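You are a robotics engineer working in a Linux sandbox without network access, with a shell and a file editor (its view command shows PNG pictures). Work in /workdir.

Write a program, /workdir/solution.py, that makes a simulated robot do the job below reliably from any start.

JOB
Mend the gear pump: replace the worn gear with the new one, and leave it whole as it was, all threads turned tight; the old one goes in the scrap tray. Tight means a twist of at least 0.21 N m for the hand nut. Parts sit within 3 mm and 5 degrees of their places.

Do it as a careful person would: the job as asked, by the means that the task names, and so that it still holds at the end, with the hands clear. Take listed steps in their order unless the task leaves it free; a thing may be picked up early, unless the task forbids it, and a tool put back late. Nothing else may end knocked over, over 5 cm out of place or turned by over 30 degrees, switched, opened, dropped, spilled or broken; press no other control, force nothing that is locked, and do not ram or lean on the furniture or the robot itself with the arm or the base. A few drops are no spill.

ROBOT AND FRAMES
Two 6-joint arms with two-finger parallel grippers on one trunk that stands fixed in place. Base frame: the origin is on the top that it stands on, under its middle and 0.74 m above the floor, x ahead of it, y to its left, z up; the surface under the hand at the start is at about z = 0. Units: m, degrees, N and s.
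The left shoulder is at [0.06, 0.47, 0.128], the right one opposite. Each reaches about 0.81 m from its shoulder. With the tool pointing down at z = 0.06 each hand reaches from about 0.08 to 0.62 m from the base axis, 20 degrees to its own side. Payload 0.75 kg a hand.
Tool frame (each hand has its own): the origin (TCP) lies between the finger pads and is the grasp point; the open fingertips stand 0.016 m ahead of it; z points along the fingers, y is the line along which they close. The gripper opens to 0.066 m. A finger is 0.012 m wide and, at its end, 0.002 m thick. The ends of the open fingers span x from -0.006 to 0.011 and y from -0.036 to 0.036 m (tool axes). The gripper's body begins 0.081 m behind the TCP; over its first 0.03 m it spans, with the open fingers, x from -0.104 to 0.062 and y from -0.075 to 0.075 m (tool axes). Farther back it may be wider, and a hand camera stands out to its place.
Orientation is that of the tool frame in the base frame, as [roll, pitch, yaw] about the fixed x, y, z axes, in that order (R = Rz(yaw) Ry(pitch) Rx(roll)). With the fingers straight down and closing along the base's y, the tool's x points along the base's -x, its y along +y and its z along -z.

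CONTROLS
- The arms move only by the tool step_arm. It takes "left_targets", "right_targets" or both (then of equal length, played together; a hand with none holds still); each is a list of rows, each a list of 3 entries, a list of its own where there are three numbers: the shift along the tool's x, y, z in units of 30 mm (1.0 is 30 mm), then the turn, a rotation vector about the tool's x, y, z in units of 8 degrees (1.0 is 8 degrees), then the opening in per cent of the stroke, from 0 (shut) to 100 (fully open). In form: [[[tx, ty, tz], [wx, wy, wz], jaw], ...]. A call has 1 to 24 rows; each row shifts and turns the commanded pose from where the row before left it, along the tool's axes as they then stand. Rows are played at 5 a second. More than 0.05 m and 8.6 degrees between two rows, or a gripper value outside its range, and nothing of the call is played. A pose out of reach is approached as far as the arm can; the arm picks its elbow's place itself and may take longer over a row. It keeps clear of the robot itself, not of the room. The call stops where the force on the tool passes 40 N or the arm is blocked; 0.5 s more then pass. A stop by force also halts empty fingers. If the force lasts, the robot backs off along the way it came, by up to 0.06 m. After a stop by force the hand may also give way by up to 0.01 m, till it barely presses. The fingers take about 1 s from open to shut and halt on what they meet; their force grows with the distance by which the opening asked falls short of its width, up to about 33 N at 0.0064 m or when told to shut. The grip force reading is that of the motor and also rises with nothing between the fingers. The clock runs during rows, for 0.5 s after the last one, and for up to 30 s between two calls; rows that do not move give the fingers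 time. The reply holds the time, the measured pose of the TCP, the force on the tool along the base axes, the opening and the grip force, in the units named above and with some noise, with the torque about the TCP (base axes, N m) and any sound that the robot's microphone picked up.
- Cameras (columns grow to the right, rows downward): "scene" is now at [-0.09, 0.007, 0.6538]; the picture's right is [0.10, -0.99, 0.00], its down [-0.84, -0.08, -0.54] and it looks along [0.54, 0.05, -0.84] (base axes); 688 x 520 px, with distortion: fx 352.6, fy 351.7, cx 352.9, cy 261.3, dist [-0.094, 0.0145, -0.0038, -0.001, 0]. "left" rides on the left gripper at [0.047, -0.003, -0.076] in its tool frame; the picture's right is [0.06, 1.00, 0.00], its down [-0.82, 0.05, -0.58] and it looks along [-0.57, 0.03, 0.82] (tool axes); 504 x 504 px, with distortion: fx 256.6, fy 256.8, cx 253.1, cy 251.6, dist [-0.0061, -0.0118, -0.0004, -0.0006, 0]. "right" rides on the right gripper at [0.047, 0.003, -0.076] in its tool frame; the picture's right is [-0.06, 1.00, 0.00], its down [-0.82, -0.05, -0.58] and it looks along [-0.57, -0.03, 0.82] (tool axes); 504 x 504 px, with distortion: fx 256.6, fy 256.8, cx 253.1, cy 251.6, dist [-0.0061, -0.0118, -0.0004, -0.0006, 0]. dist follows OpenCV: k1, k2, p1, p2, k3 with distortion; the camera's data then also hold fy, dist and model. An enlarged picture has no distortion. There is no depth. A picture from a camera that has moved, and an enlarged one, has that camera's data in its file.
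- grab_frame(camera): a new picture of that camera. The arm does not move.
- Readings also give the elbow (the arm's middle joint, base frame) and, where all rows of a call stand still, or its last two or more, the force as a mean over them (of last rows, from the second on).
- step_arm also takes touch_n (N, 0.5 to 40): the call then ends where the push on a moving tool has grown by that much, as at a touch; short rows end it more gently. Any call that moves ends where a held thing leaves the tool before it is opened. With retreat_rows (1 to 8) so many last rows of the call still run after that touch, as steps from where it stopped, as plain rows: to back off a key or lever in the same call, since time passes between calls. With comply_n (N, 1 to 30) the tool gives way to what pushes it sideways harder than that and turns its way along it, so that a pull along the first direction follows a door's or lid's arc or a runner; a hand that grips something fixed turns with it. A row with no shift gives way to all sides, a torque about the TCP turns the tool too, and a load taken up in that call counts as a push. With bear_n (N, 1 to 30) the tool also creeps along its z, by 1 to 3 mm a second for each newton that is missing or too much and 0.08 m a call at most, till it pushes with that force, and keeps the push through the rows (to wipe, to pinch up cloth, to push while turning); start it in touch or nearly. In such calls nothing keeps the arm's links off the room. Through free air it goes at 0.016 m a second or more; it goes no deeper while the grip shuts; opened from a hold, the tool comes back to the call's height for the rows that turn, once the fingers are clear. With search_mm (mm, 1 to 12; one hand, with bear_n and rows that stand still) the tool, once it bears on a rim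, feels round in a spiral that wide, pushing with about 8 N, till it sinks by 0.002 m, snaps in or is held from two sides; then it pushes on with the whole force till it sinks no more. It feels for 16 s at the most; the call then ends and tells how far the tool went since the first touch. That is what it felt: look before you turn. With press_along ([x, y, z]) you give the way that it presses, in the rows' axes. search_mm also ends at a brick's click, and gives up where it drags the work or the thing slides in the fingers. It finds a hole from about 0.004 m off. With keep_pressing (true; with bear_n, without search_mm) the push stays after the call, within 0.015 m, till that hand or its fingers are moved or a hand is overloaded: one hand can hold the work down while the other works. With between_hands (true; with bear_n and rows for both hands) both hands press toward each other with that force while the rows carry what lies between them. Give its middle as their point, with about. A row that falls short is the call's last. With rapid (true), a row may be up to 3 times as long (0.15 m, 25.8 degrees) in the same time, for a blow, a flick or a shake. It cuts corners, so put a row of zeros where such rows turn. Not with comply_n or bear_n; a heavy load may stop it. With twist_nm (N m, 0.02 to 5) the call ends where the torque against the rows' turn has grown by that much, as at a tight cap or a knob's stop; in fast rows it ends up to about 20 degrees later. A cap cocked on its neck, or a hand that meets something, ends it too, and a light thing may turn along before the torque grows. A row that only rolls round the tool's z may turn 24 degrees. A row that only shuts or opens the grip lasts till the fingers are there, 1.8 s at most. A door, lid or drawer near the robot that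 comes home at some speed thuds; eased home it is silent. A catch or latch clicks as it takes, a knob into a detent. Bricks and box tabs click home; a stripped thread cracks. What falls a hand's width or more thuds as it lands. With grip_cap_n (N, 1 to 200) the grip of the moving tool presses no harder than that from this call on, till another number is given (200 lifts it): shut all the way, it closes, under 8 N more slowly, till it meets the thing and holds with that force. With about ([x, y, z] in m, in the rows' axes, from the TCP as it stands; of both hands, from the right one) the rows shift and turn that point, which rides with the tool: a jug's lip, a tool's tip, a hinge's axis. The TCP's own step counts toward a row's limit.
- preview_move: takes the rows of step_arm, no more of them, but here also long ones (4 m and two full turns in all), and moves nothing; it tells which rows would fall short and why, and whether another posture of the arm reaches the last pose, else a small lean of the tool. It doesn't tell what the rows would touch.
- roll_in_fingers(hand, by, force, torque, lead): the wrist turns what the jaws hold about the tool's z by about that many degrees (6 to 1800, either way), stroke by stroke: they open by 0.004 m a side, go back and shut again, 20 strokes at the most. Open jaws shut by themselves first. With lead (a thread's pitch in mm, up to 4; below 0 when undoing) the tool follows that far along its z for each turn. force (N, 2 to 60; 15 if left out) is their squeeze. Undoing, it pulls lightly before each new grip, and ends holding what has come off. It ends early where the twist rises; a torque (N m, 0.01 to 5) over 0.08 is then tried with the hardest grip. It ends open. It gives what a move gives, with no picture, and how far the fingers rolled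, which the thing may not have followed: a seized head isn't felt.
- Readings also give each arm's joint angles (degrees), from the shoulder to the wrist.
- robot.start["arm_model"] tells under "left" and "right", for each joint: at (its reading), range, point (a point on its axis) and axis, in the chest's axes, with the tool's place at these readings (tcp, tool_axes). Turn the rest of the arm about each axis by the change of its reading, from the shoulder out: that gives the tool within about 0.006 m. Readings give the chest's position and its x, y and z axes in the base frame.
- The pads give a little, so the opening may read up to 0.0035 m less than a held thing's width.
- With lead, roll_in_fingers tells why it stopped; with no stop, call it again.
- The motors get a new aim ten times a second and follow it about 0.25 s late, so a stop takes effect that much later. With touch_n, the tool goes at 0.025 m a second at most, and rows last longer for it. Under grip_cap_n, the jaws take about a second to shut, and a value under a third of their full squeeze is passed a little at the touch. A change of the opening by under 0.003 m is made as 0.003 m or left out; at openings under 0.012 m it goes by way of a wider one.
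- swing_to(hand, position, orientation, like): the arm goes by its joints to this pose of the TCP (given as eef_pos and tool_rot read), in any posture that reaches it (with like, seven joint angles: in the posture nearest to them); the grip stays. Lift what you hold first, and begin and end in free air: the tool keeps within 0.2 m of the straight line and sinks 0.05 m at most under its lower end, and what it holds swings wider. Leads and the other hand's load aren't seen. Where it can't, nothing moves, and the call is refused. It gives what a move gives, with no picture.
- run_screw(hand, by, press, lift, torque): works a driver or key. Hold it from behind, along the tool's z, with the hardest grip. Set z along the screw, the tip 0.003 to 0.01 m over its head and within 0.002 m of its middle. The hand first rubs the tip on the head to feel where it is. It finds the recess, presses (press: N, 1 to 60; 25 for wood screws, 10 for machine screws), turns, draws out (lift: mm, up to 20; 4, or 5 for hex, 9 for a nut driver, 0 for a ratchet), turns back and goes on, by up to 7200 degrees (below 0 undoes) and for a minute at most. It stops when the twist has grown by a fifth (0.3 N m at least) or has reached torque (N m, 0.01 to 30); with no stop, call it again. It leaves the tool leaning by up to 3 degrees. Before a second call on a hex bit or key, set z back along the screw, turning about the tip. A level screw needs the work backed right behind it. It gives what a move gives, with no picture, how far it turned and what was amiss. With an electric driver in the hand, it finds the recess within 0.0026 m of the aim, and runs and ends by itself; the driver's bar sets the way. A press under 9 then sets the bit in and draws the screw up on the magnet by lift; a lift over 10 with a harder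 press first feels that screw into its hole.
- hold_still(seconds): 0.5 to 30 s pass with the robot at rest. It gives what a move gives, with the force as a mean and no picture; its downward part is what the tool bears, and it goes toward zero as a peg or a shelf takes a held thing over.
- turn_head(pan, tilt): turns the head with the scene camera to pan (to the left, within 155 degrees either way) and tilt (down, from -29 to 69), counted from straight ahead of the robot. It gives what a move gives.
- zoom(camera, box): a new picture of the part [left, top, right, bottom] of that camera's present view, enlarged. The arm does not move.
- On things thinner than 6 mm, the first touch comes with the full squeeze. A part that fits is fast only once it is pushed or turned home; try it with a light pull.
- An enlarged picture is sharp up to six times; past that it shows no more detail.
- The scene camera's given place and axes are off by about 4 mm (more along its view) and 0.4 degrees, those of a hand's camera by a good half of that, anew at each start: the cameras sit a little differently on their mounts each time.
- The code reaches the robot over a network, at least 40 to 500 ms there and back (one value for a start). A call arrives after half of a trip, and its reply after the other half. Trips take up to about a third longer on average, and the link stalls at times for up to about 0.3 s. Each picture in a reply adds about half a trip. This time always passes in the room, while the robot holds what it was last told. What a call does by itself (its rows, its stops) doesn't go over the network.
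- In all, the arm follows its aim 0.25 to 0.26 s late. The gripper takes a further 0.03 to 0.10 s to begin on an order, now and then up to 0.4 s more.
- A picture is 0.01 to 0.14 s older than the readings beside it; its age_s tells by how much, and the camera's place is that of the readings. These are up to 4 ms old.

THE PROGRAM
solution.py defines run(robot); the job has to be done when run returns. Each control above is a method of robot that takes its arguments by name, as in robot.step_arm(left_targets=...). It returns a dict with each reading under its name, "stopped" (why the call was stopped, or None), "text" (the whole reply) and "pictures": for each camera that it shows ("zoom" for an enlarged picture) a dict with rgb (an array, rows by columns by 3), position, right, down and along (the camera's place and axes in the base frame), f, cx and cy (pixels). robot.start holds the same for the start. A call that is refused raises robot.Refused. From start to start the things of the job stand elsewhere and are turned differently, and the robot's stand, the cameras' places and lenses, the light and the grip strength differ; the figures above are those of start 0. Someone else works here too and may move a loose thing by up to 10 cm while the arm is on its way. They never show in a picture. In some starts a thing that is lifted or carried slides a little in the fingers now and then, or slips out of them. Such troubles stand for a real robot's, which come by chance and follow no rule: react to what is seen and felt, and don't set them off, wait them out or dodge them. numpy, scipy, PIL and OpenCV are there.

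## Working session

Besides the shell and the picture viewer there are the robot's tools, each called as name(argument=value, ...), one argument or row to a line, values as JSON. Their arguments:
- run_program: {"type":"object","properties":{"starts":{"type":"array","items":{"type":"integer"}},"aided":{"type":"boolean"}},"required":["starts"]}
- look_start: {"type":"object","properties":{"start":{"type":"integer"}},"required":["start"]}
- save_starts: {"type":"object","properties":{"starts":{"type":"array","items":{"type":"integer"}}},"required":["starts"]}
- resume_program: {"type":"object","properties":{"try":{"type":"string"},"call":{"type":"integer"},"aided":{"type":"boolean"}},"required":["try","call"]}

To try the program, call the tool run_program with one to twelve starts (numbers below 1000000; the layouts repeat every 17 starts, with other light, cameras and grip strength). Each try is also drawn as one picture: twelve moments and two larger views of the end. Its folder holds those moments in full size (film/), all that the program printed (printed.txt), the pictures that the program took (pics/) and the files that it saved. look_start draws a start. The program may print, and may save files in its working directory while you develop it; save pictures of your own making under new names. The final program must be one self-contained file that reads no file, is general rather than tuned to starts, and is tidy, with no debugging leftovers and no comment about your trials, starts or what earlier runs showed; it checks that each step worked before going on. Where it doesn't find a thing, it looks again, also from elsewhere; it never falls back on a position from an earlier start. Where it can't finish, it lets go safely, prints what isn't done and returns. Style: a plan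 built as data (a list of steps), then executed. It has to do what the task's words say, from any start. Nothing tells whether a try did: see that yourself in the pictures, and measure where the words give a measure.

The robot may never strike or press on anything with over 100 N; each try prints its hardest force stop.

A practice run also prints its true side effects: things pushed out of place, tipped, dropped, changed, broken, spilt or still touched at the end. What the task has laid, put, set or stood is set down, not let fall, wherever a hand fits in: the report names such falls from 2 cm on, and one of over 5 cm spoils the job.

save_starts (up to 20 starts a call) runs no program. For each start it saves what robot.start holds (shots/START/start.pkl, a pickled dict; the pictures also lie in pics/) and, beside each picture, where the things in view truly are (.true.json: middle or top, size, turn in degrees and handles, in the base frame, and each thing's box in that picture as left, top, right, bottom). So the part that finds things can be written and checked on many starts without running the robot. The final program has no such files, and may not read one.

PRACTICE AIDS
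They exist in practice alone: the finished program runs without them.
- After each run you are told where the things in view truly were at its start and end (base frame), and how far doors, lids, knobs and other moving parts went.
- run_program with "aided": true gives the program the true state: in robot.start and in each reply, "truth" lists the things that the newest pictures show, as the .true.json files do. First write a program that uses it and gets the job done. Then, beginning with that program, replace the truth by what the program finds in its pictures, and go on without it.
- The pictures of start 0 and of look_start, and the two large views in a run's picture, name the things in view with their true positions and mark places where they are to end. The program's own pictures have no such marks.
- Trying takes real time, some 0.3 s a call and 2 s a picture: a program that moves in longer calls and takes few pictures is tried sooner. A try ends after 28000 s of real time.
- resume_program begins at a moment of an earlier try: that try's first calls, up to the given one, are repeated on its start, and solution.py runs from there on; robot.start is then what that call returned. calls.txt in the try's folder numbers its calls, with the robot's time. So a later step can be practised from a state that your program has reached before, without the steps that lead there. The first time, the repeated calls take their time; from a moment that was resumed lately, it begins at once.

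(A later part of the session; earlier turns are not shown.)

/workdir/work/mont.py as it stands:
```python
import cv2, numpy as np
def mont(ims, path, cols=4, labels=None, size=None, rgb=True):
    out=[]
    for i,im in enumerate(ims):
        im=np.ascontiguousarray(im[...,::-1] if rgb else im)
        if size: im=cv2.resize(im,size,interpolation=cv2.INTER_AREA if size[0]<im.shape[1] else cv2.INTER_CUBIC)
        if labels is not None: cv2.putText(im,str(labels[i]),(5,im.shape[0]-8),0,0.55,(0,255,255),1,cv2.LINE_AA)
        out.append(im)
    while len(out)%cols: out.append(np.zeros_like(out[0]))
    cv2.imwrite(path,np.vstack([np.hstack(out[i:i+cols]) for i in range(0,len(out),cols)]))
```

View /workdir/work/a.png

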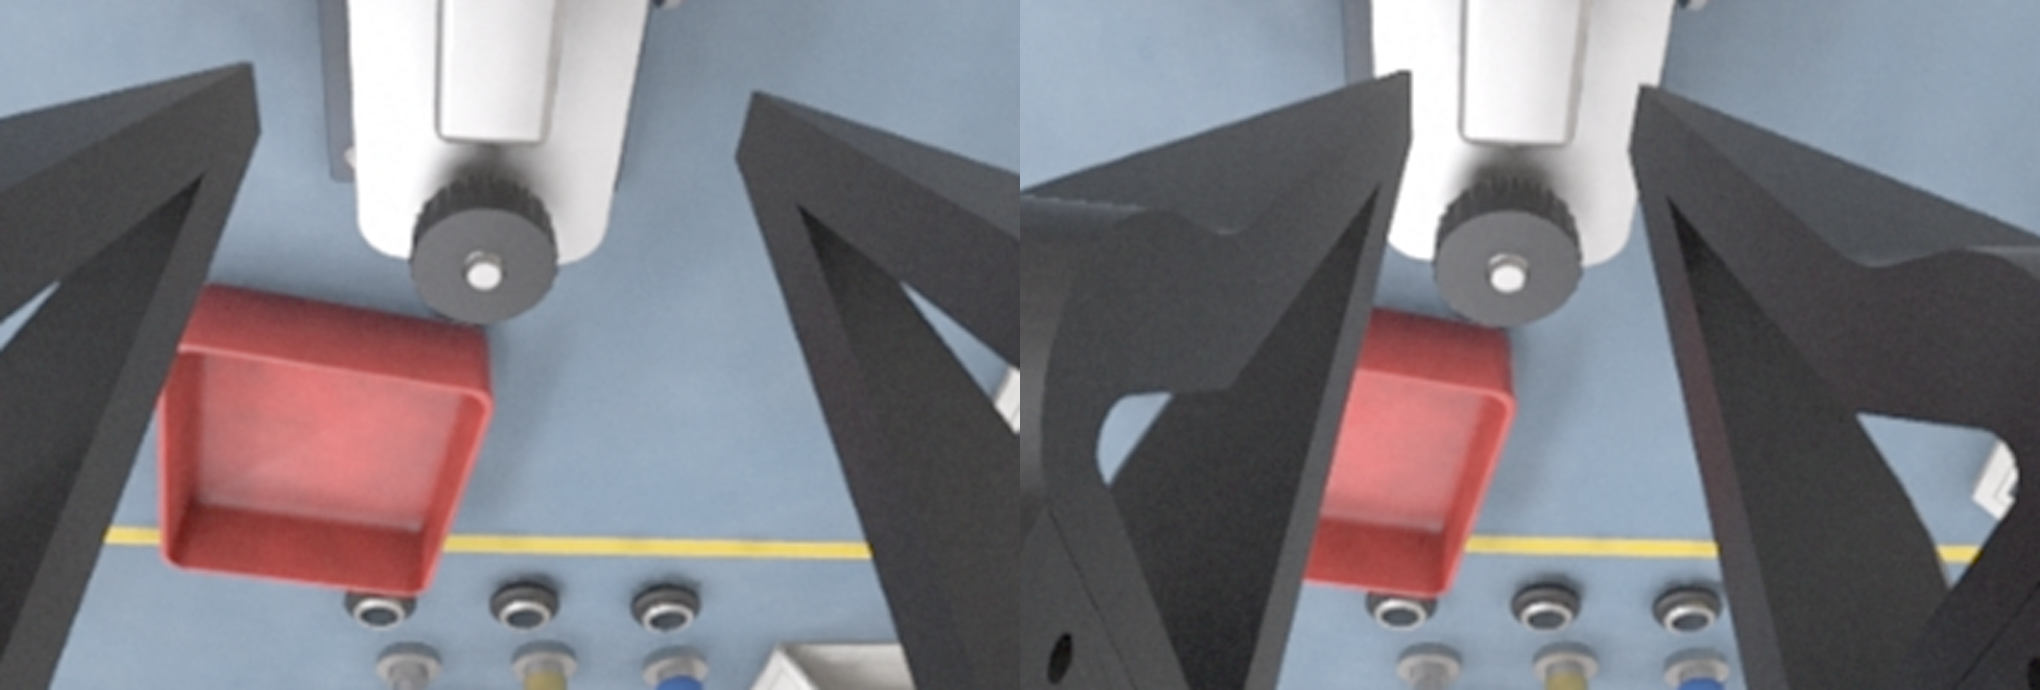

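View /workdir/runs/003_start0/film.png

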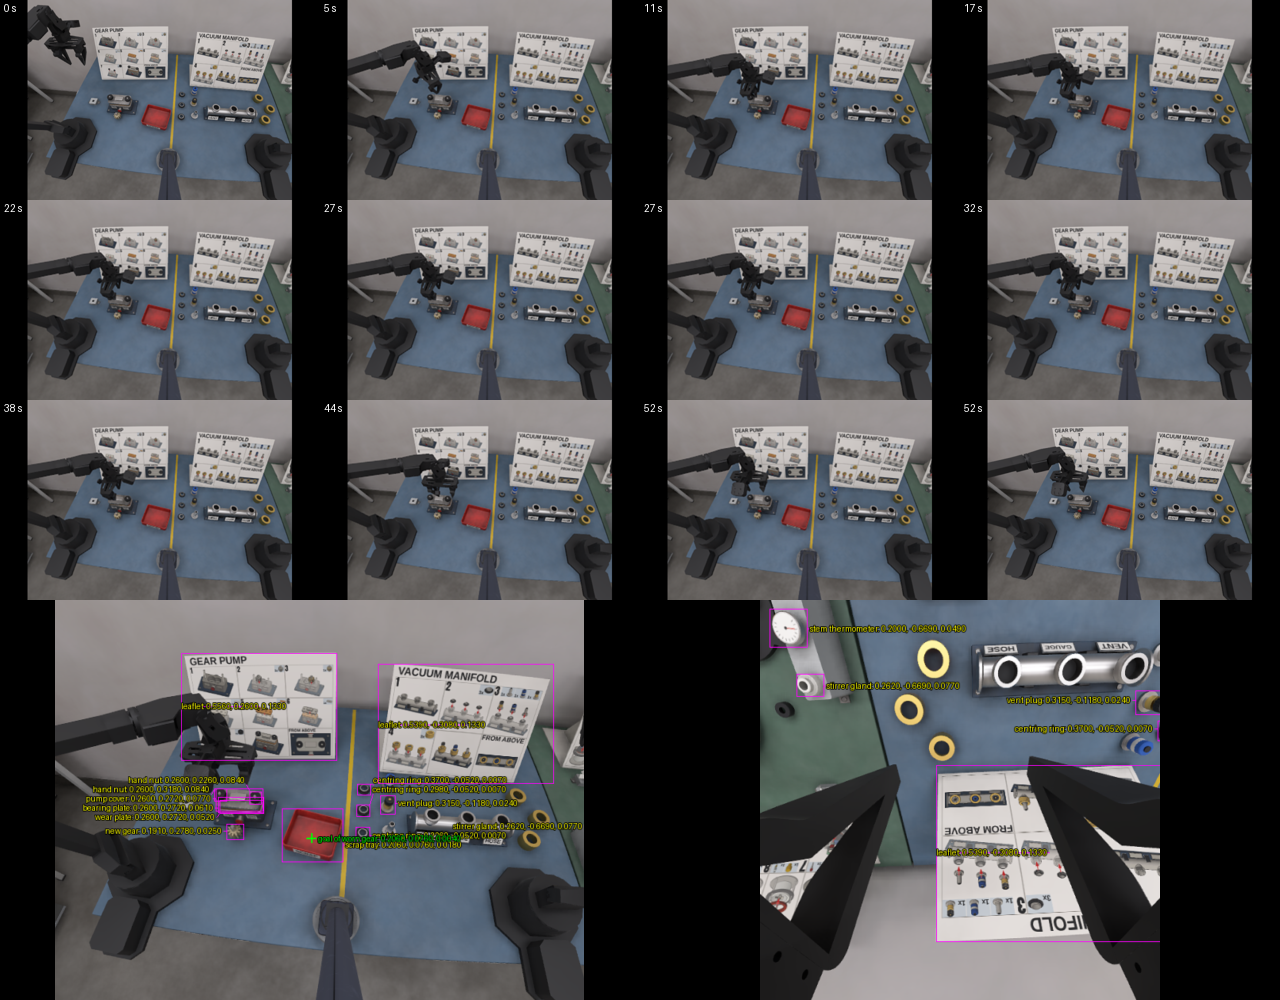

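```bash
cd /workdir && cat > work/ba.py <<'EOF'
# offline: feature bundle adjustment of hand-camera pictures, to compare true and read poses
import pickle, sys, cv2, numpy as np
from scipy.spatial.transform import Rotation as Rot
from scipy.optimize import least_squares
from scipy.sparse import lil_matrix
def campose(p):
    T=np.eye(4); T[:3,:3]=Rot.from_matrix(np.array([p['right'],p['down'],p['along']]).T).as_matrix(); T[:3,3]=p['position']; return T
def KD(p):
    return np.array([[p['f'],0,p['cx']],[0,p.get('fy',p['f']),p['cy']],[0,0,1]]), np.array(p.get('dist',np.zeros(5)),float)
if __name__=='__main__':
    for i in range(17):
        p=pickle.load(open(f'shots/{i}/start.pkl','rb'))['pictures']['left']
        im=p['rgb'].astype(float)
        d=cv2.resize(im[...,2],None,fx=4,fy=4,interpolation=cv2.INTER_CUBIC)<55
        n,lab=cv2.connectedComponents(d.astype(np.uint8))
        out=[]
        for seed,sg in (((280*4,100*4),1),((280*4,420*4),-1)):
            m=lab==lab[seed]; m[270*4:]=False
            if sg>0: m[:,252*4:]=False
            else: m[:,:252*4]=False
            y,x=np.nonzero(m); k=np.argmax(sg*x-y); out+= [x[k]/4,y[k]/4]
        print(i,out, out[2]-out[0])
EOF
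python3 work/ba.py
cat > solution.py <<'EOF'
import numpy as np, cv2, pickle, time
from scipy.spatial.transform import Rotation as Rot

def down(yaw, tx=0, ty=0):
    c, s = np.cos(np.radians(yaw)), np.sin(np.radians(yaw))
    return np.array([[c, s, 0], [s, -c, 0], [0, 0, -1.0]]).T @ Rot.from_rotvec([tx, ty, 0], degrees=True).as_matrix()

def pose(r):
    return np.array(r['left_eef_pos']), Rot.from_euler('xyz', r['left_tool_rot'], degrees=True).as_matrix()

def rows(p0, R0, p1, R1, jaw, step=0.03):
    w = Rot.from_matrix(R0.T @ R1).as_rotvec()
    n = int(max(1, np.ceil(np.linalg.norm(p1 - p0) / step), np.ceil(np.degrees(np.linalg.norm(w)) / 8)))
    out = []
    for i in range(n):
        R = R0 @ Rot.from_rotvec(w * i / n).as_matrix()
        out.append([list(R.T @ (p1 - p0) / n / 0.03), list(np.degrees(w) / n / 8), jaw])
    return out + [[[0,0,0],[0,0,0],jaw]] * 2

def run(robot):
    log = []
    p, R = pose(robot.start)
    c = np.array([t for t in robot.start['truth'] if t['name'] == 'pump cover'][0]['centre']); c[2] = 0
    seq = [((0, 0, .25), (180,), 100), ((0, 0, .17), (180,), 100), ((0, 0, .15), (135,), 100), ((0, 0, .15), (90,), 100), ((0, 0, .15), (45,), 100), ((0, 0, .15), (0,), 100),
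           ((0, 0, .15), (45,), 100), ((0, 0, .15), (90,), 100), ((0, 0, .15), (135,), 100), ((0, 0, .15), (180,), 100), ((0, 0, .15), (225,), 100), ((0, 0, .15), (270,), 100),
           ((-0.07, 0, .12), (180, 0, -25), 100), ((-0.06, 0.06, .12), (135, 0, -25), 100), ((0, 0.08, .13), (90, 0, -25), 100), ((0, 0, .15), (90, 15, 0), 100), ((0, 0, .15), (90, -15, 0), 100)]
    seq += [((-0.17, -0.02, .15), (90, 0, 0), 100)] + [((-0.17, -0.02, .06), (90, 0, 20), j) for j in (100, 70, 40, 20, 100)]
    for i, (d, o, jaw) in enumerate(seq):
        p1, R1 = c + d, down(*o)
        r = robot.step_arm(left_targets=rows(p, R, p1, R1, jaw))
        p, R = p1, R1
        t0 = time.time()
        r['pictures'] = robot.grab_frame(camera='left')['pictures']
        t1 = time.time()
        r['pictures'].update(robot.zoom(camera='left', box=[112, 0, 412, 300] if i < 17 else [132, 150, 392, 410])['pictures'])
        t2 = time.time()
        print(i, r['stopped'], round(t1 - t0, 2), round(t2 - t1, 2))
        r['cmd'] = (p, R)
        log.append(r)
    pickle.dump((robot.start, log), open('log.pkl', 'wb'))
EOF
```

```text
0 [np.float64(173.25), np.float64(191.75), np.float64(341.5), np.float64(201.5)] 168.25
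1 [np.float64(150.25), np.float64(190.75), np.float64(337.5), np.float64(201.5)] 187.25
2 [np.float64(162.25), np.float64(185.5), np.float64(341.0), np.float64(196.5)] 178.75
3 [np.float64(162.5), np.float64(188.75), np.float64(340.5), np.float64(199.75)] 178.0
4 [np.float64(162.75), np.float64(194.5), np.float64(342.5), np.float64(205.5)] 179.75
5 [np.float64(161.5), np.float64(186.75), np.float64(341.0), np.float64(198.5)] 179.5
6 [np.float64(163.0), np.float64(195.5), np.float64(335.5), np.float64(205.0)] 172.5
7 [np.float64(169.25), np.float64(191.75), np.float64(344.0), np.float64(203.25)] 174.75
8 [np.float64(166.75), np.float64(193.5), np.float64(351.75), np.float64(204.0)] 185.0
9 [np.float64(165.25), np.float64(181.25), np.float64(252.0), np.float64(0.0)] 86.75
10 [np.float64(167.25), np.float64(189.0), np.float64(338.75), np.float64(199.75)] 171.5
11 [np.float64(167.75), np.float64(190.5), np.float64(349.5), np.float64(201.0)] 181.75
12 [np.float64(174.0), np.float64(197.75), np.float64(348.5), np.float64(209.0)] 174.5
13 [np.float64(166.0), np.float64(187.75), np.float64(339.75), np.float64(197.5)] 173.75
14 [np.float64(163.0), np.float64(190.5), np.float64(341.0), np.float64(201.0)] 178.0
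15 [np.float64(166.25), np.float64(191.0), np.float64(337.0), np.float64(200.25)] 170.75
16 [np.float64(165.0), np.float64(196.25), np.float64(334.0), np.float64(206.25)] 169.0
```

run_program(
  starts=[3],
  aided=true,
)

```text
start 3: the program ran to its end; ended at 59 s after 69 calls; force stops 0; side effects: none; picture: runs/004_start3/film.png
truly, at the start (base frame, m): new gear middle [0.355, 0.317, 0.025], turned 89.0 degrees; wear plate middle [0.26, 0.272, 0.052], turned -90.0 degrees; bearing plate middle [0.26, 0.272, 0.061], turned -90.0 degrees; pump cover middle [0.26, 0.272, 0.077], turned -90.0 degrees; hand nut middle [0.26, 0.318, 0.084], turned -90.0 degrees; hand nut middle [0.26, 0.226, 0.084], turned -90.0 degrees; scrap tray top [0.357, 0.085, 0.004], turned -101.0 degrees; stirrer gland middle [0.262, -0.669, 0.077], turned -90.0 degrees; stem thermometer middle [0.2, -0.669, 0.049], turned -90.0 degrees; leaflet middle [0.539, -0.308, 0.133], turned -90.0 degrees; leaflet middle [0.556, 0.274, 0.133], turned -93.0 degrees
truly, at the end (base frame, m): new gear middle [0.355, 0.317, 0.025], turned 89.0 degrees; wear plate middle [0.26, 0.272, 0.052], turned -90.0 degrees; bearing plate middle [0.26, 0.272, 0.061], turned -90.0 degrees; pump cover middle [0.26, 0.272, 0.077], turned -90.0 degrees; hand nut middle [0.26, 0.318, 0.084], turned -90.0 degrees; hand nut middle [0.26, 0.226, 0.084], turned -90.0 degrees; scrap tray top [0.357, 0.085, 0.004], turned -101.0 degrees; stirrer gland middle [0.262, -0.669, 0.077], turned -90.0 degrees; scrap tray middle [0.357, 0.085, 0.018], turned -101.0 degrees; stem thermometer middle [0.2, -0.669, 0.049], turned -90.0 degrees; centring ring middle [0.226, -0.052, 0.007],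 turned -90.0 degrees; leaflet middle [0.539, -0.308, 0.133], turned -90.0 degrees; centring ring middle [0.298, -0.052, 0.007], turned -90.0 degrees; hose nozzle middle [0.24, -0.122, 0.024], turned -90.0 degrees; centring ring middle [0.37, -0.052, 0.007], turned -90.0 degrees; vent plug middle [0.315, -0.118, 0.024], turned -90.0 degrees
0 None 0.45 0.42
1 None 0.41 0.37
2 None 0.59 0.38
3 None 0.52 0.4
4 None 0.7 0.4
5 None 0.62 0.36
6 None 0.58 0.36
7 None 0.43 0.37
8 None 0.59 0.4
9 None 0.45 0.39
10 None 0.59 0.36
11 None 0.41 0.38
12 None 0.57 0.38
13 None 0.61 0.4
14 None 0.62 0.38
15 None 0.43 0.38
16 None 0.42 0.38
17 None 0.43 0.36
18 None 0.4 0.39
19 None 0.59 0.42
20 None 0.42 0.39
21 None 0.43 0.41
22 None 0.56 0.35
```

```bash
cd /workdir && mkdir -p src && cat > src/10_geom.py <<'EOF'
import time
from dataclasses import dataclass, field

import cv2
import numpy as np
from scipy import ndimage
from scipy.spatial.transform import Rotation

MM = 1e-3
DEG = np.pi / 180


# ----------------------------------------------------------------------------
# Poses: 4 x 4 matrices. A twist is a shift followed by a rotation vector.
# ----------------------------------------------------------------------------

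def make_pose(position=(0, 0, 0), axes=np.eye(3)):
    pose = np.eye(4)
    pose[:3, :3], pose[:3, 3] = axes, position
    return pose


def shift(x=0.0, y=0.0, z=0.0):
    return make_pose((x, y, z))


def from_twist(twist):
    return make_pose(twist[:3], Rotation.from_rotvec(twist[3:]).as_matrix())


def to_twist(pose):
    return np.r_[pose[:3, 3], Rotation.from_matrix(pose[:3, :3]).as_rotvec()]


def turn(x=0.0, y=0.0, z=0.0):
    return from_twist([0, 0, 0, x, y, z])


def inv(pose):
    return make_pose(-pose[:3, :3].T @ pose[:3, 3], pose[:3, :3].T)


def apply(pose, points):
    return np.asarray(points) @ pose[:3, :3].T + pose[:3, 3]


def level(position, yaw=0.0):
    """The pose of a thing that stands upright."""
    return shift(*position) @ turn(z=yaw)


def downward(position, yaw=0.0):
    """A tool pose with the fingers down and the camera's side toward yaw."""
    return level(position, yaw) @ turn(x=np.pi)


def yaw_of(pose):
    return np.arctan2(pose[1, 0], pose[0, 0])


def tilt_of(pose):
    return np.arccos(np.clip(pose[2, 2], -1, 1))


def wrap(angle, period=2 * np.pi):
    return (angle + period / 2) % period - period / 2


def norm(vector):
    return np.linalg.norm(vector, axis=-1)


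def spread(xy, z, tilt, yaw):
    """Standard deviations of a twist, from millimetres and degrees."""
    return np.array([xy * MM, xy * MM, z * MM, tilt * DEG, tilt * DEG, yaw * DEG])
EOF
cat > src/20_solids.py <<'EOF'


# ----------------------------------------------------------------------------
# Solids: they give the edges to look for and tell what they hide.
# ----------------------------------------------------------------------------

def resample(corners, spacing, closed=True):
    """Evenly spaced points along a polyline, with their tangents."""
    corners = np.asarray(corners, float)
    if closed:
        corners = np.vstack([corners, corners[:1]])
    run = np.r_[0, np.cumsum(norm(np.diff(corners, axis=0)))]
    count = max(int(run[-1] / spacing), 20 if closed else 3)
    at = (np.arange(count) + 0.5) * run[-1] / count

    def along(s):
        return np.column_stack([np.interp(s, run, column) for column in corners.T])

    tangents = along(at + 0.2 * MM) - along(at - 0.2 * MM)
    return along(at), tangents / norm(tangents)[:, None]


def lifted(flat, z):
    return np.column_stack([flat, np.full(len(flat), z)])


class Prism:
    """An upright solid on a rounded rectangle; sizes are given in mm.

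    shows names its useful edges: (t)op, (b)ottom and the (s)ides of a cylinder.
    """

    def __init__(self, length, width, corner, z, at=(0, 0), holes=(), shows='t', spacing=2.0):
        self.core = (np.array([length, width]) / 2 - corner) * MM
        self.corner = corner * MM
        self.bottom, self.top = z[0] * MM, z[1] * MM
        self.at = np.array(at) * MM
        self.holes = [(np.array([x * MM, 0]), bore * MM / 2) for x, bore in holes]
        self.shows = shows
        self.rim = resample(self.outline() + self.at, spacing * MM)
        angles = np.linspace(0, 2 * np.pi, 48, endpoint=False)
        ring = np.column_stack([np.cos(angles), -np.sin(angles)])
        self.hole_rims = [resample(at + radius * ring, 1.2 * MM) for at, radius in self.holes]

    def outline(self):
        arcs = []
        for quarter, signs in enumerate([(1, 1), (-1, 1), (-1, -1), (1, -1)]):
            angles = (quarter + np.linspace(0, 1, 13)) * np.pi / 2
            arcs.append(self.core * signs + self.corner * np.column_stack([np.cos(angles), np.sin(angles)]))
        return np.vstack(arcs)

    def gap(self, flat):
        """How far points lie outside the outline."""
        over = np.abs(flat - self.at) - self.core
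        return norm(np.maximum(over, 0)) + np.minimum(over.max(-1), 0) - self.corner

    def edges(self, eye):
        """Points and tangents of the edges that face the eye."""
        near, far = (self.top, self.bottom) if eye[2] > self.bottom else (self.bottom, self.top)
        flat, tangents = self.rim
        found = []
        if 't' in self.shows:
            found += [(lifted(p, near), lifted(t, 0)) for p, t in [self.rim] + self.hole_rims]
        if 'b' in self.shows:
            facing = ((eye[:2] - flat) * tangents[:, ::-1] * [1, -1]).sum(1) / norm(eye - lifted(flat, far))
            wide = facing * abs(near - far) > 1.5 * MM
            found.append((lifted(flat[wide], far), lifted(tangents[wide], 0)))
        away = eye[:2] - self.at
        if 's' in self.shows and norm(away) > 2 * self.corner:
            for sign in (1, -1):
                angle = np.arctan2(away[1], away[0]) + sign * np.arccos(self.corner / norm(away))
                x, y = self.at + self.corner * np.array([np.cos(angle), np.sin(angle)])
                ends = [(x, y, self.bottom), (x, y, self.top)][::sign]
                found.append(resample(ends, 2 * MM, closed=False))
        return found

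    def hides(self, points, eye, margin):
        """Which points have this solid between them and the eye."""
        rise = eye[2] - points[:, 2]
        rise = np.where(np.abs(rise) < 1e-6, 1e-6, rise)
        ends = np.sort((np.array([[self.bottom], [self.top]]) - points[:, 2]) / rise, axis=0)
        first, last = np.maximum(ends[0], 0), np.minimum(ends[1], 1)
        crossing = np.flatnonzero(last - first > 1e-4)
        parts = np.linspace(first[crossing], last[crossing], 9)[..., None]
        flat = points[crossing, :2] * (1 - parts) + eye[:2] * parts
        gap = self.gap(flat)
        for at, radius in self.holes:
            gap = np.maximum(gap, radius - norm(flat - at))
        hidden = np.zeros(len(points), bool)
        hidden[crossing] = (gap < margin).any(0)
        return hidden


def cylinder(diameter, z, at=(0, 0), **more):
    return Prism(diameter, diameter, diameter / 2, z, at, **more)


def visible_edges(shape, pose, others=()):
    """Edge points, tangents and solid numbers of a shape.

    pose and the poses of the others, (shape, pose) pairs, are in the camera's frame.
    """
    eye = inv(pose)[:3, 3]
    found = [(p, t, np.full(len(p), n)) for n, solid in enumerate(shape) for p, t in solid.edges(eye)]
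    points, tangents, owner = (np.concatenate(column) for column in zip(*found))
    hidden = np.zeros(len(points), bool)
    for n, solid in enumerate(shape):
        own = owner == n
        hidden[own] |= solid.hides(points[own], eye, -0.15 * MM)
        hidden[~own] |= solid.hides(points[~own], eye, 0.4 * MM)
    for other, other_pose in others:
        into = inv(other_pose) @ pose
        for solid in other:
            hidden |= solid.hides(apply(into, points), apply(into, eye), 1.2 * MM)
    return points[~hidden], tangents[~hidden], owner[~hidden]
EOF
cat > src/30_view.py <<'EOF'


# ----------------------------------------------------------------------------
# Pictures, and fitting shapes to their edges
# ----------------------------------------------------------------------------

class View:
    """A picture with its lens. pose is the camera's place in the base frame."""

    def __init__(self, picture):
        self.rgb = cv2.GaussianBlur(np.asarray(picture['rgb'], np.float32), (0, 0), 0.7)
        self.focal = np.array([picture['f'], picture.get('fy', picture['f'])])
        self.centre = np.array([picture['cx'], picture['cy']])
        self.dist = np.asarray(picture.get('dist', np.zeros(5)), float)
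        self.size = np.array(self.rgb.shape[1::-1])
        axes = np.column_stack([picture['right'], picture['down'], picture['along']])
        self.pose = make_pose(picture['position'], Rotation.from_matrix(axes).as_matrix())
        self.blocked = np.zeros(self.rgb.shape[:2], np.uint8)

    def project(self, points):
        """Pixels of points given in the camera's frame."""
        depth = np.maximum(points[..., 2], 1e-3)
        x, y = np.clip(points[..., 0] / depth, -1.4, 1.4), np.clip(points[..., 1] / depth, -1.4, 1.4)
        k1, k2, p1, p2, k3 = self.dist
        r2 = x * x + y * y
        gain = 1 + r2 * (k1 + r2 * (k2 + r2 * k3))
        bent = np.stack([x * gain + 2 * p1 * x * y + p2 * (r2 + 2 * x * x),
                         y * gain + 2 * p2 * x * y + p1 * (r2 + 2 * y * y)], -1)
        return bent * self.focal + self.centre

    def pixels_of(self, points):
        """Pixels of points given in the base frame."""
        return self.project(apply(inv(self.pose), points))

    def shows(self, pixels, border=4):
        inside = ((pixels >= border) & (pixels <= self.size - 1 - border)).all(-1)
        index = np.clip(np.rint(pixels), 0, self.size - 1).astype(int)
        return inside & (self.blocked[index[..., 1], index[..., 0]] == 0)

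    def colours(self, pixels):
        return cv2.remap(self.rgb, pixels.astype(np.float32), None, cv2.INTER_LINEAR,
                         borderMode=cv2.BORDER_REPLICATE)

    def steps_across(self, pixels, normals, reach):
        """Offsets and strengths of the colour steps along each normal."""
        offsets = np.arange(-reach - 1, reach + 1.01, 0.5)
        strips = self.colours(pixels[:, None] + offsets[:, None] * normals[:, None])
        slope = ndimage.gaussian_filter1d(norm(strips[:, 2:] - strips[:, :-2]), 0.8, axis=1)
        left, middle, right = slope[:, :-2], slope[:, 1:-1], slope[:, 2:]
        beside = ndimage.maximum_filter1d(middle, 13, axis=1)
        peak = (middle > left) & (middle >= right) & (middle > 3.5) & (middle > 0.25 * beside)
        refined = 0.25 * (left - right) / np.minimum(left - 2 * middle + right, -1e-6)
        return offsets[2:-2] + np.where(peak, refined, 0), np.where(peak, middle, 0)


@dataclass
class Fit:
    pose: np.ndarray         # of the shape, in the camera's frame
    support: float           # share of its visible edges that were found
    count: int               # number of edge points found
    information: np.ndarray  # inverse covariance of a twist in the shape's frame


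def edge_pixels(view, pose, points, tangents):
    """Where edge points appear, and the edges' normals there."""
    pixels = view.project(apply(pose, points))
    ahead = view.project(apply(pose, points + tangents * 0.1 * MM)) - pixels
    return pixels, ahead[:, ::-1] * [-1, 1] / np.maximum(norm(ahead), 1e-9)[:, None]


def fit_edges(view, shape, guess, doubt, others=(), reaches=(8, 5, 3, 2, 1.5), start=None):
    """Moves a shape from its guessed pose in the camera's frame onto the picture's edges."""
    pose = guess if start is None else start
    prior = np.diag(doubt ** -2.0) if doubt.ndim == 1 else np.linalg.inv(doubt)
    nudges = [from_twist(row) for row in np.eye(6) * 1e-5]
    for reach in reaches:
        points, tangents, _ = visible_edges(shape, pose, others)
        shown = view.shows(view.project(apply(pose, points)))
        if shown.sum() < 12:
            return Fit(guess, 0.0, 0, np.zeros((6, 6)))
        points = points[shown]
        pixels, normals = edge_pixels(view, pose, points, tangents[shown])
        offsets, strength = view.steps_across(pixels, normals, reach + 2)
        merit = strength / (strength + 12)

        def travel(to):
            return ((view.project(apply(to, points)) - pixels) * normals).sum(1)

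        slopes = np.column_stack([travel(pose @ nudge) for nudge in nudges]) * 1e5
        each = np.arange(len(points))
        for width in (reach * 0.8, reach * 0.6, reach * 0.45):
            misses = offsets - travel(pose)[:, None]
            liking = merit * np.exp(-0.5 * (misses / width) ** 2)
            best = liking.argmax(1)
            miss, weight = misses[each, best], liking[each, best] / width ** 2
            information = slopes.T @ (slopes * weight[:, None])
            pull = slopes.T @ (weight * miss) - prior @ to_twist(inv(guess) @ pose)
            pose = pose @ from_twist(np.linalg.solve(information + prior, pull))
    found = (np.abs(miss) < 0.6 * reaches[-1]) & (weight > 0)
    return Fit(pose, found.mean(), int(found.sum()), information)


def best_alignment(view, shape, guesses, reach, others=()):
    """The guess that meets the most edges when slid over the picture by up to reach pixels."""
    soft = cv2.GaussianBlur(view.rgb, (0, 0), 1.0)
    across, down = cv2.Sobel(soft, -1, 1, 0) / 8, cv2.Sobel(soft, -1, 0, 1) / 8
    maps = []
    for angle in np.arange(8) * np.pi / 8:
        c, s = np.float32(np.cos(angle)), np.float32(np.sin(angle))
        step = np.maximum(norm(across * c + down * s) - 1.5 * norm(down * c - across * s), 0)
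        step = np.where(view.blocked, 0, step / (step + 8))
        maps.append(np.pad(cv2.GaussianBlur(cv2.dilate(step, np.ones((3, 3))), (0, 0), 1.0), reach))
    ranked = []
    for guess in guesses:
        points, tangents, _ = visible_edges(shape, guess, others)
        pixels, normals = edge_pixels(view, guess, points, tangents)
        inside = ((pixels >= 0) & (pixels <= view.size - 1)).all(1)
        ways = np.rint(np.arctan2(normals[:, 1], normals[:, 0]) * 8 / np.pi).astype(int) % 8
        score = np.zeros((2 * reach + 1, 2 * reach + 1), np.float32)
        for (u, v), way in zip(np.rint(pixels[inside]).astype(int), ways[inside]):
            score += maps[way][v:v + 2 * reach + 1, u:u + 2 * reach + 1]
        slide = np.array(cv2.minMaxLoc(score)[3]) - reach
        depth = apply(guess, points)[:, 2].mean() if len(points) else 0.0
        ranked.append((score.max() / (inside.sum() + 10), shift(*(slide / view.focal * depth)) @ guess))
    return max(ranked, key=lambda entry: entry[0])[1]
EOF
cat > work/lib.py <<'EOF'
import glob, sys, pickle
sys.path.insert(0,'/workdir/work')
for f in sorted(glob.glob('/workdir/src/[1-8]*.py')):
    exec(compile(open(f).read(), f, 'exec'))
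from mont import mont
np.set_printoptions(precision=2, suppress=True, linewidth=170)
def tw(T):
    t=to_twist(T); return np.r_[t[:3]/MM,t[3:]/DEG]
def draw(view, items, scale=2, others=(), raw=None, gamma=1.0):
    im=view.rgb if raw is None else raw
    im=cv2.resize(((im/255.)**gamma*255).astype(np.uint8),None,fx=scale,fy=scale,interpolation=cv2.INTER_CUBIC)
    for k,(shape,pose) in enumerate(items):
        p,t,o=visible_edges(shape,pose,others)
        px=view.project(apply(pose,p)); px=px[view.shows(px)]
        for u in (px+0.5)*scale-0.5:
            cv2.circle(im,tuple(np.rint(u*16).astype(int)),16,[(0,255,0),(255,0,255),(255,255,0),(0,255,255),(255,80,0)][k%5],-1,cv2.LINE_AA,4)
    return im
def read_pose(r,h='left'):
    return make_pose(r[h+'_eef_pos'],Rotation.from_euler('xyz',r[h+'_tool_rot'],degrees=True).as_matrix())
EOF
cat > work/t1.py <<'EOF'
from lib import *
S,L=pickle.load(open('runs/004_start3/log.pkl','rb'))
shape=[Prism(150,88,1,(0,8)),Prism(114,58,10,(8,48),shows=''),Prism(114,54,10,(66,75)),Prism(42,22,3,(75,87),shows='')]+[cylinder(30,(75,88),(x,0)) for x in (46,-46)]+[cylinder(5.6,(88,91),(x,0)) for x in (46,-46)]+[cylinder(8,(8,9),(x,y)) for x in (66,-66) for y in (35,-35)]
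P=level((.26,.272,0),np.pi/2)
ims=[]
for i,r in enumerate(L[:17]):
    v=View(r['pictures']['zoom'])
    g=inv(v.pose)@P
    t0=time.time()
    a=best_alignment(v,shape,[g@turn(z=a*DEG) for a in (-4,-2,0,2,4)],60)
    t1=time.time()
    f=fit_edges(v,shape,g,spread(20,20,5,5),start=a,reaches=(12,8,8,5,3,2,1.5))
    print(i,f.support,f.count,tw(inv(g)@f.pose),t1-t0,time.time()-t1)
    if i in (1,3,12,13,14,15): ims.append(draw(v,[(shape,f.pose)],1.35,raw=r['pictures']['zoom']['rgb']))
mont(ims,'work/a.png',3)
print([pickle.load(open(f'shots/{i}/start.pkl','rb'))['left_opening'] for i in range(17)])
EOF
python3 work/t1.py
```

```text
0 0.6711111111111111 302 [-14.02  -6.34   0.8   -1.3    3.61  -0.99] 0.19598770141601562 0.06019020080566406
1 0.5901234567901235 239 [-11.51  -3.02   1.51  -1.45   3.    -1.07] 0.1681511402130127 0.05073881149291992
2 0.5571428571428572 234 [-9.52 -2.24  1.12 -1.54  2.62 -1.06] 0.12280559539794922 0.05736494064331055
3 0.5504950495049505 278 [-2.89 -3.59 -0.   -2.44 -1.4  -0.96] 0.14404654502868652 0.05848217010498047
4 0.5598194130925508 248 [-2.95 -5.66 -0.02 -3.17 -1.08 -1.04] 0.13653254508972168 0.05772066116333008
5 0.5382716049382716 218 [-4.25 -6.67  0.61 -3.16 -0.48 -1.03] 0.1395263671875 0.05507016181945801
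6 0.5782312925170068 255 [-2.87 -5.69  0.02 -3.21 -1.08 -1.  ] 0.13570713996887207 0.057709693908691406
7 0.5601577909270217 284 [-2.53 -3.71 -0.2  -2.47 -1.44 -0.96] 0.14110517501831055 0.06249213218688965
8 0.5510688836104513 232 [-9.34 -2.27  1.26 -1.56  2.57 -1.04] 0.1324167251586914 0.05637025833129883
9 0.5348258706467661 215 [-10.93  -1.97   1.29  -1.49   2.87  -1.08] 0.13692641258239746 0.058019161224365234
10 0.4988179669030733 211 [-12.82  -3.05  -0.35  -1.43   3.57  -1.2 ] 0.132171630859375 0.056664228439331055
11 0.5504032258064516 273 [-5.44 -4.94  0.44 -2.26 -1.01 -1.  ] 0.1368122100830078 0.06024336814880371
12 0.495 198 [-8.6   3.17 -6.76  2.41 -0.75 -0.65] 0.13566923141479492 0.053891897201538086
13 0.5373831775700935 230 [-0.82  0.77  7.2  -2.65 -0.07 -0.57] 0.13660645484924316 0.05778622627258301
14 0.4551282051282051 213 [-0.76 -3.8  -2.67 -2.21 -0.03  0.32] 0.1410372257232666 0.05525946617126465
15 0.46405228758169936 213 [-0.9  -5.09 -2.19 -2.96 -1.53 -0.74] 0.11909961700439453 0.057207345962524414
16 0.5241228070175439 239 [-3.85 -0.49 -0.48 -1.5  -1.84 -1.47] 0.14867496490478516 0.05895113945007324
[0.0659, 0.0661, 0.0661, 0.066, 0.0661, 0.066, 0.0659, 0.0661, 0.0659, 0.066, 0.066, 0.066, 0.0659, 0.066, 0.066, 0.066, 0.0661]
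```

View /workdir/work/a.png

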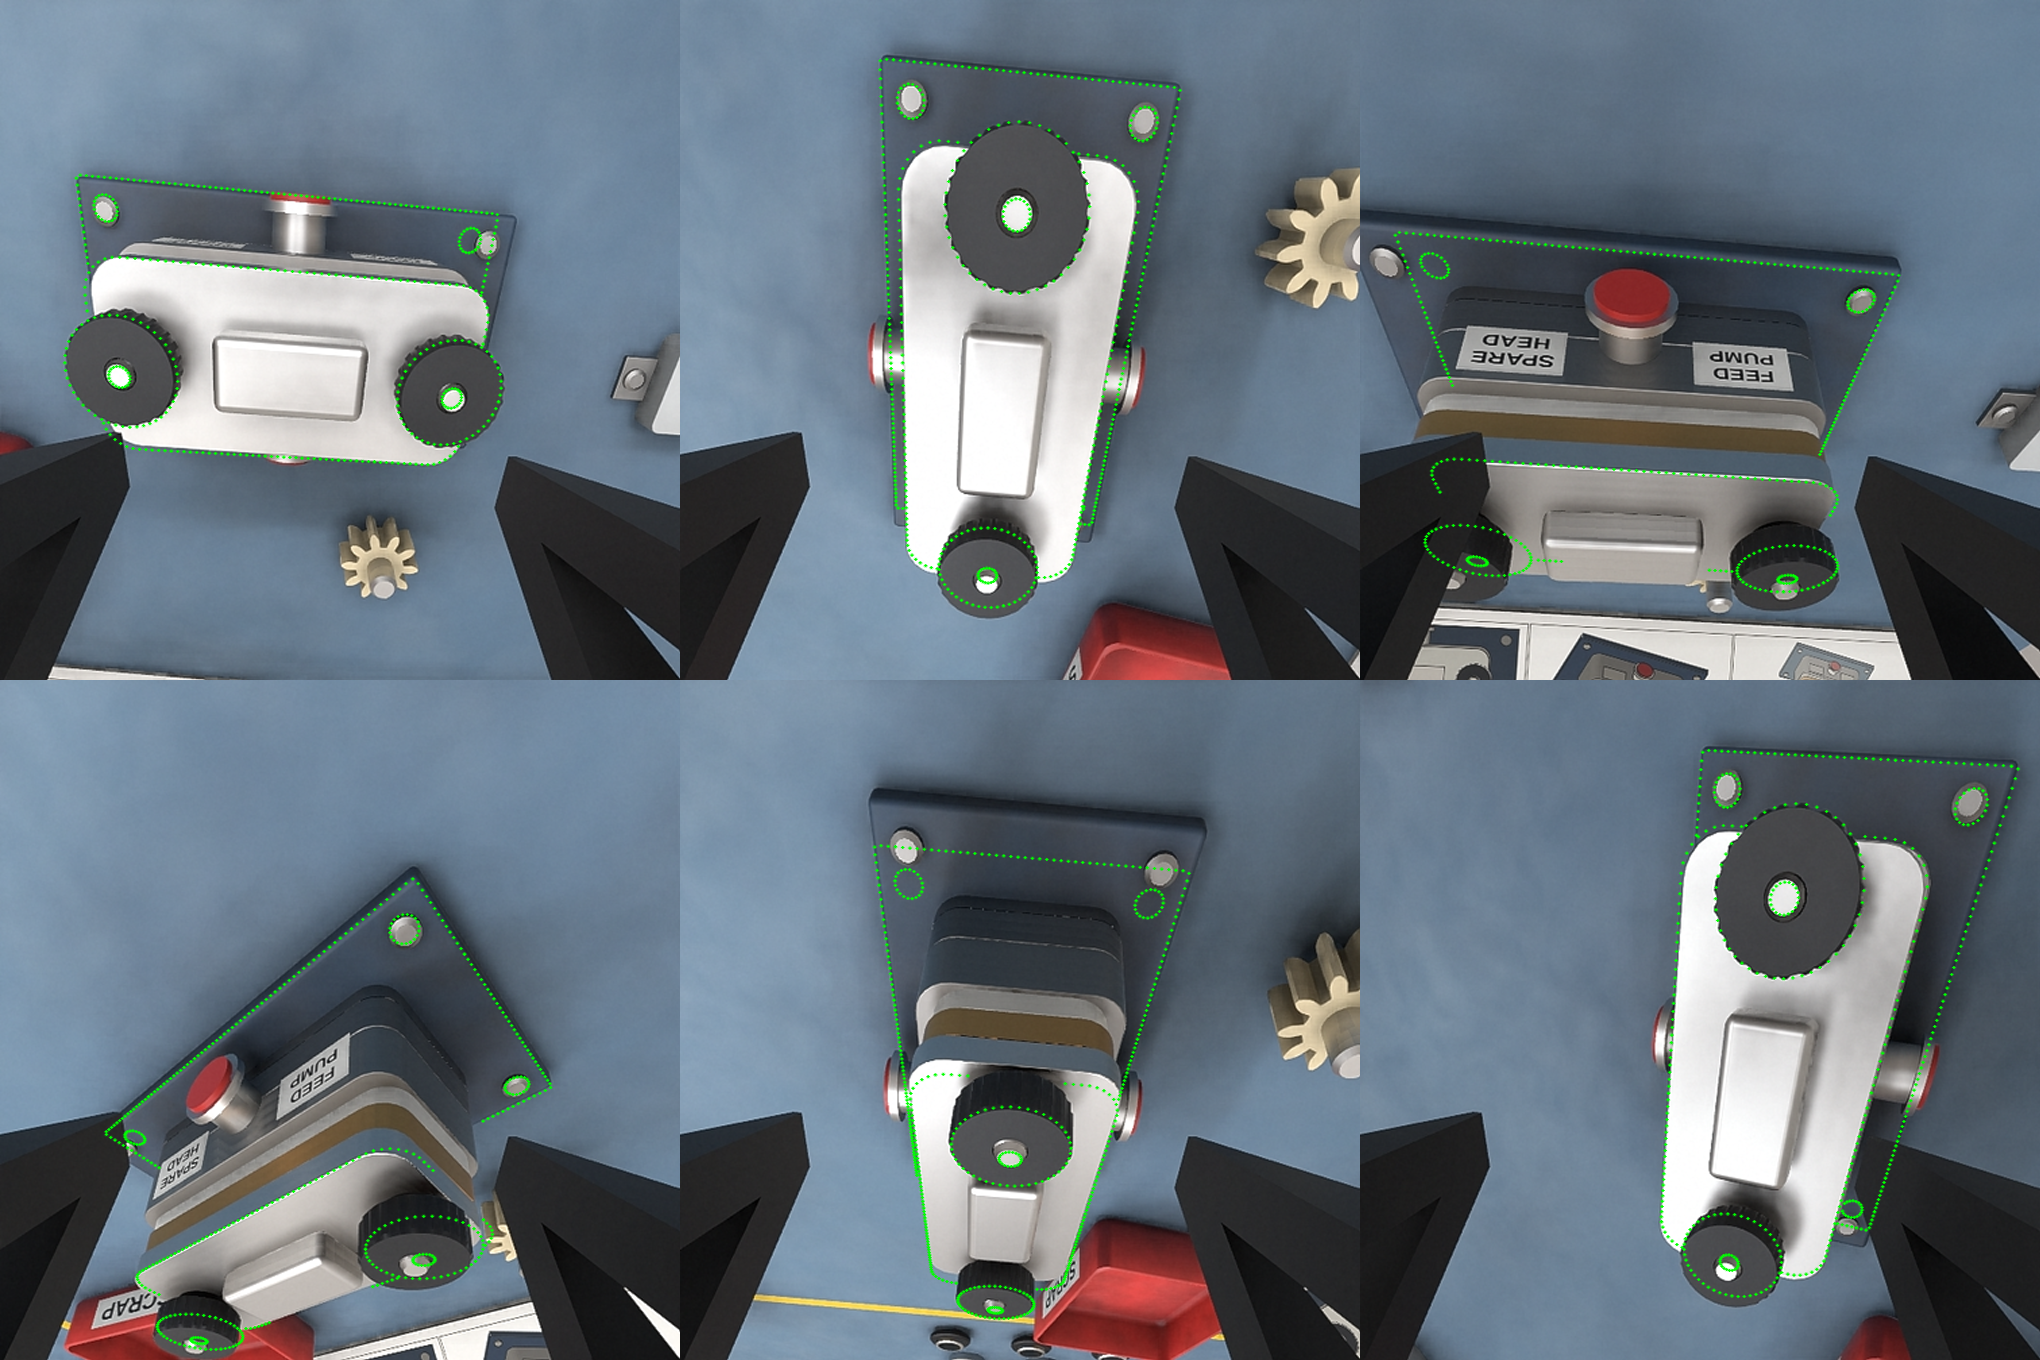

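```bash
cd /workdir && cat > work/dims.py <<'EOF'
from lib import *
from scipy.spatial import cKDTree
def all_edges(shape,eye):
    f=[(p,t,np.full(len(p),n*100+k)) for n,s in enumerate(shape) for k,(p,t) in enumerate(s.edges(eye))]
    return [np.concatenate(c) for c in zip(*f)]
def fit_dims(obs, par, free, reaches, doubt=spread(30,30,8,8), sig=3.0, verbose=True):
    """obs: list of dict(view, pose, build, others)"""
    par=dict(par)
    for reach in reaches:
        n=len(free); H=np.eye(n)/sig**2; b=np.zeros(n); keep=[]; res=[]
        for o in obs:
            v,pose=o['view'],o['pose']; shape=o['build'](par); eye=inv(pose)[:3,3]
            P,T,own=visible_edges(shape,pose,o.get('others',()))
            s=v.shows(v.project(apply(pose,P))); P,T,own=P[s],T[s],own[s]
            px,nr=edge_pixels(v,pose,P,T)
            off,st=v.steps_across(px,nr,reach+2); w_=reach*0.6
            lk=st/(st+12)*np.exp(-0.5*(off/w_)**2); k=lk.argmax(1); e=np.arange(len(P)); miss,w=off[e,k],lk[e,k]/w_**2
            tr=lambda to,Q:((v.project(apply(to,Q))-px)*nr).sum(1)
            Jp=np.column_stack([tr(pose@from_twist(r*1e-5),P) for r in np.eye(6)])*1e5
            A,At,Ao=all_edges(shape,eye); oo=Ao[cKDTree(A).query(P)[1]]
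            Jd=[]
            for name in free:
                if name=='focal':
                    Jd.append(((px-v.centre)*nr).sum(1)*0.01); continue
                q=dict(par); q[name]+=0.02
                B,Bt,Bo=all_edges(o['build'](q),eye)
                j=cKDTree(np.c_[B,Bo]).query(np.c_[P,oo])[1]
                d=B[j]-P; tt=T+Bt[j]; tt/=np.maximum(norm(tt),1e-9)[:,None]; d-=tt*(d*tt).sum(1)[:,None]
                d[norm(d)>0.05*MM]=0
                Jd.append(tr(pose,P+d)/0.02)
            Jd=np.column_stack(Jd)
            db=o.get('doubt',doubt); pr=np.diag(db**-2.)
            Hp=Jp.T@(Jp*w[:,None])+pr; Hpd=Jp.T@(Jd*w[:,None]); bp=Jp.T@(w*miss)
            if 'guess' in o: bp-=pr@to_twist(inv(o['guess'])@pose)
            Hi=np.linalg.inv(Hp)
            H+=Jd.T@(Jd*w[:,None])-Hpd.T@Hi@Hpd; b+=Jd.T@(w*miss)-Hpd.T@Hi@bp
            keep.append((Hi,Hpd,bp)); res.append(np.where(w>0,np.abs(miss),9))
        d=np.linalg.solve(H,b)
        for name,x in zip(free,d):
            par[name]=par.get(name,0)+x
            if name=='focal':
                for o in obs: o['view'].focal=o['view'].focal*(1+0.01*x)
        for o,(Hi,Hpd,bp) in zip(obs,keep): o['pose']=o['pose']@from_twist(Hi@(bp-Hpd@d))
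    r=np.concatenate(res)
    if verbose: print('median',np.median(r),'in1',(r<1).mean(),{k:round(float(v),2) for k,v in par.items()})
    return par
EOF
cat > work/t2.py <<'EOF'
from dims import *
S,L=pickle.load(open('runs/004_start3/log.pkl','rb'))
def build(p):
    return [Prism(p['bl'],p['bw'],1,(0,p['bz'])),Prism(p['hl'],p['hw'],p['hc'],(8,p['hz'])),Prism(p['cl'],p['cw'],p['cc'],(66,75)),Prism(42,22,3,(75,87),shows=''),Prism(24,92,1,(16,40),shows=''),Prism(114,48,10,(48,66),shows='')]+[cylinder(p['nd'],(75,p['nz']),(x,0)) for x in (46,-46)]+[cylinder(p['sd'],(88,p['sz']),(x,0)) for x in (46,-46)]+[cylinder(p['kd'],(p['kz']-1,p['kz']),(x*p['kx'],y*p['ky'])) for x in (1,-1) for y in (1,-1)]
par=dict(bl=158,bw=90,bz=7,hl=116,hw=58,hc=10,hz=48,cl=114,cw=54,cc=10,nd=29.5,nz=91.5,sd=5.6,sz=95,kd=6.5,kz=10,kx=70,ky=35)
P=level((.26,.272,0),np.pi/2)
obs=[]
for i,r in enumerate(L[:17]):
    v=View(r['pictures']['zoom']); shape=build(par)
    g=inv(v.pose)@P
    a=best_alignment(v,shape,[g@turn(z=a*DEG) for a in (-4,-2,0,2,4)],60)
    f=fit_edges(v,shape,g,spread(20,20,5,5),start=a,reaches=(12,8,8,5,5))
    obs.append(dict(view=v,pose=f.pose,build=build))
free=[k for k in par]
par=fit_dims(obs,par,free,[6,6,4,4,3,3,2,2,1.5,1.5,1,1])
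par=fit_dims(obs,par,free+['focal'],[1.5,1.5,1,1,1,1,1])
ims=[]
for i,o in enumerate(obs):
    print(i,tw(inv(inv(o['view'].pose)@P)@o['pose']))
    if i in (1,3,12,13,14,15): ims.append(draw(o['view'],[(build(par),o['pose'])],1.35,raw=L[i]['pictures']['zoom']['rgb']))
mont(ims,'work/a.png',3)
EOF
python3 work/t2.py
```

```text
median 0.13311327993869781 in1 0.9067344660796229 {'bl': 159.59, 'bw': 89.79, 'bz': 7.38, 'hl': 115.79, 'hw': 57.51, 'hc': 10.19, 'hz': 47.91, 'cl': 113.47, 'cw': 53.53, 'cc': 9.91, 'nd': 28.62, 'nz': 92.32, 'sd': 6.05, 'sz': 94.34, 'kd': 5.95, 'kz': 11.34, 'kx': 69.98, 'ky': 34.97}
median 0.1258823350071907 in1 0.9035457475824449 {'bl': 159.55, 'bw': 89.76, 'bz': 7.39, 'hl': 115.73, 'hw': 57.49, 'hc': 10.15, 'hz': 47.88, 'cl': 113.46, 'cw': 53.53, 'cc': 9.9, 'nd': 28.6, 'nz': 92.31, 'sd': 6.05, 'sz': 94.34, 'kd': 5.95, 'kz': 11.37, 'kx': 69.96, 'ky': 34.96, 'focal': 0.12}
0 [-10.15  -7.76  -0.39  -2.21   0.88  -0.71]
1 [-8.49 -4.35 -0.34 -2.29  0.89 -0.92]
2 [-7.09 -3.33 -0.54 -2.37  0.97 -1.01]
3 [-6.65 -3.62 -0.35 -2.44  1.02 -1.01]
4 [-6.43 -4.83 -0.64 -2.48  1.12 -0.99]
5 [-6.93 -5.56 -0.67 -2.37  1.19 -0.98]
6 [-6.34 -4.83 -0.6  -2.5   1.11 -0.98]
7 [-6.32 -3.71 -0.47 -2.44  1.01 -1.02]
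8 [-6.93 -3.34 -0.4  -2.37  0.94 -1.01]
9 [-8.04 -3.22 -0.54 -2.29  0.89 -0.97]
10 [-8.54 -4.08 -0.7  -2.17  0.92 -0.97]
11 [-8.33 -4.94 -0.6  -2.22  1.06 -1.02]
12 [-15.26   6.33   0.97  -1.12   1.57  -2.08]
13 [-6.43  2.03  5.16 -0.92  0.85 -1.03]
14 [ 4.99 -4.19 -3.57 -2.67 -0.97  0.15]
15 [-4.53 -4.69 -2.66 -2.66  0.75 -0.61]
16 [-8.76 -1.02  0.69 -2.08  1.28 -1.6 ]
```

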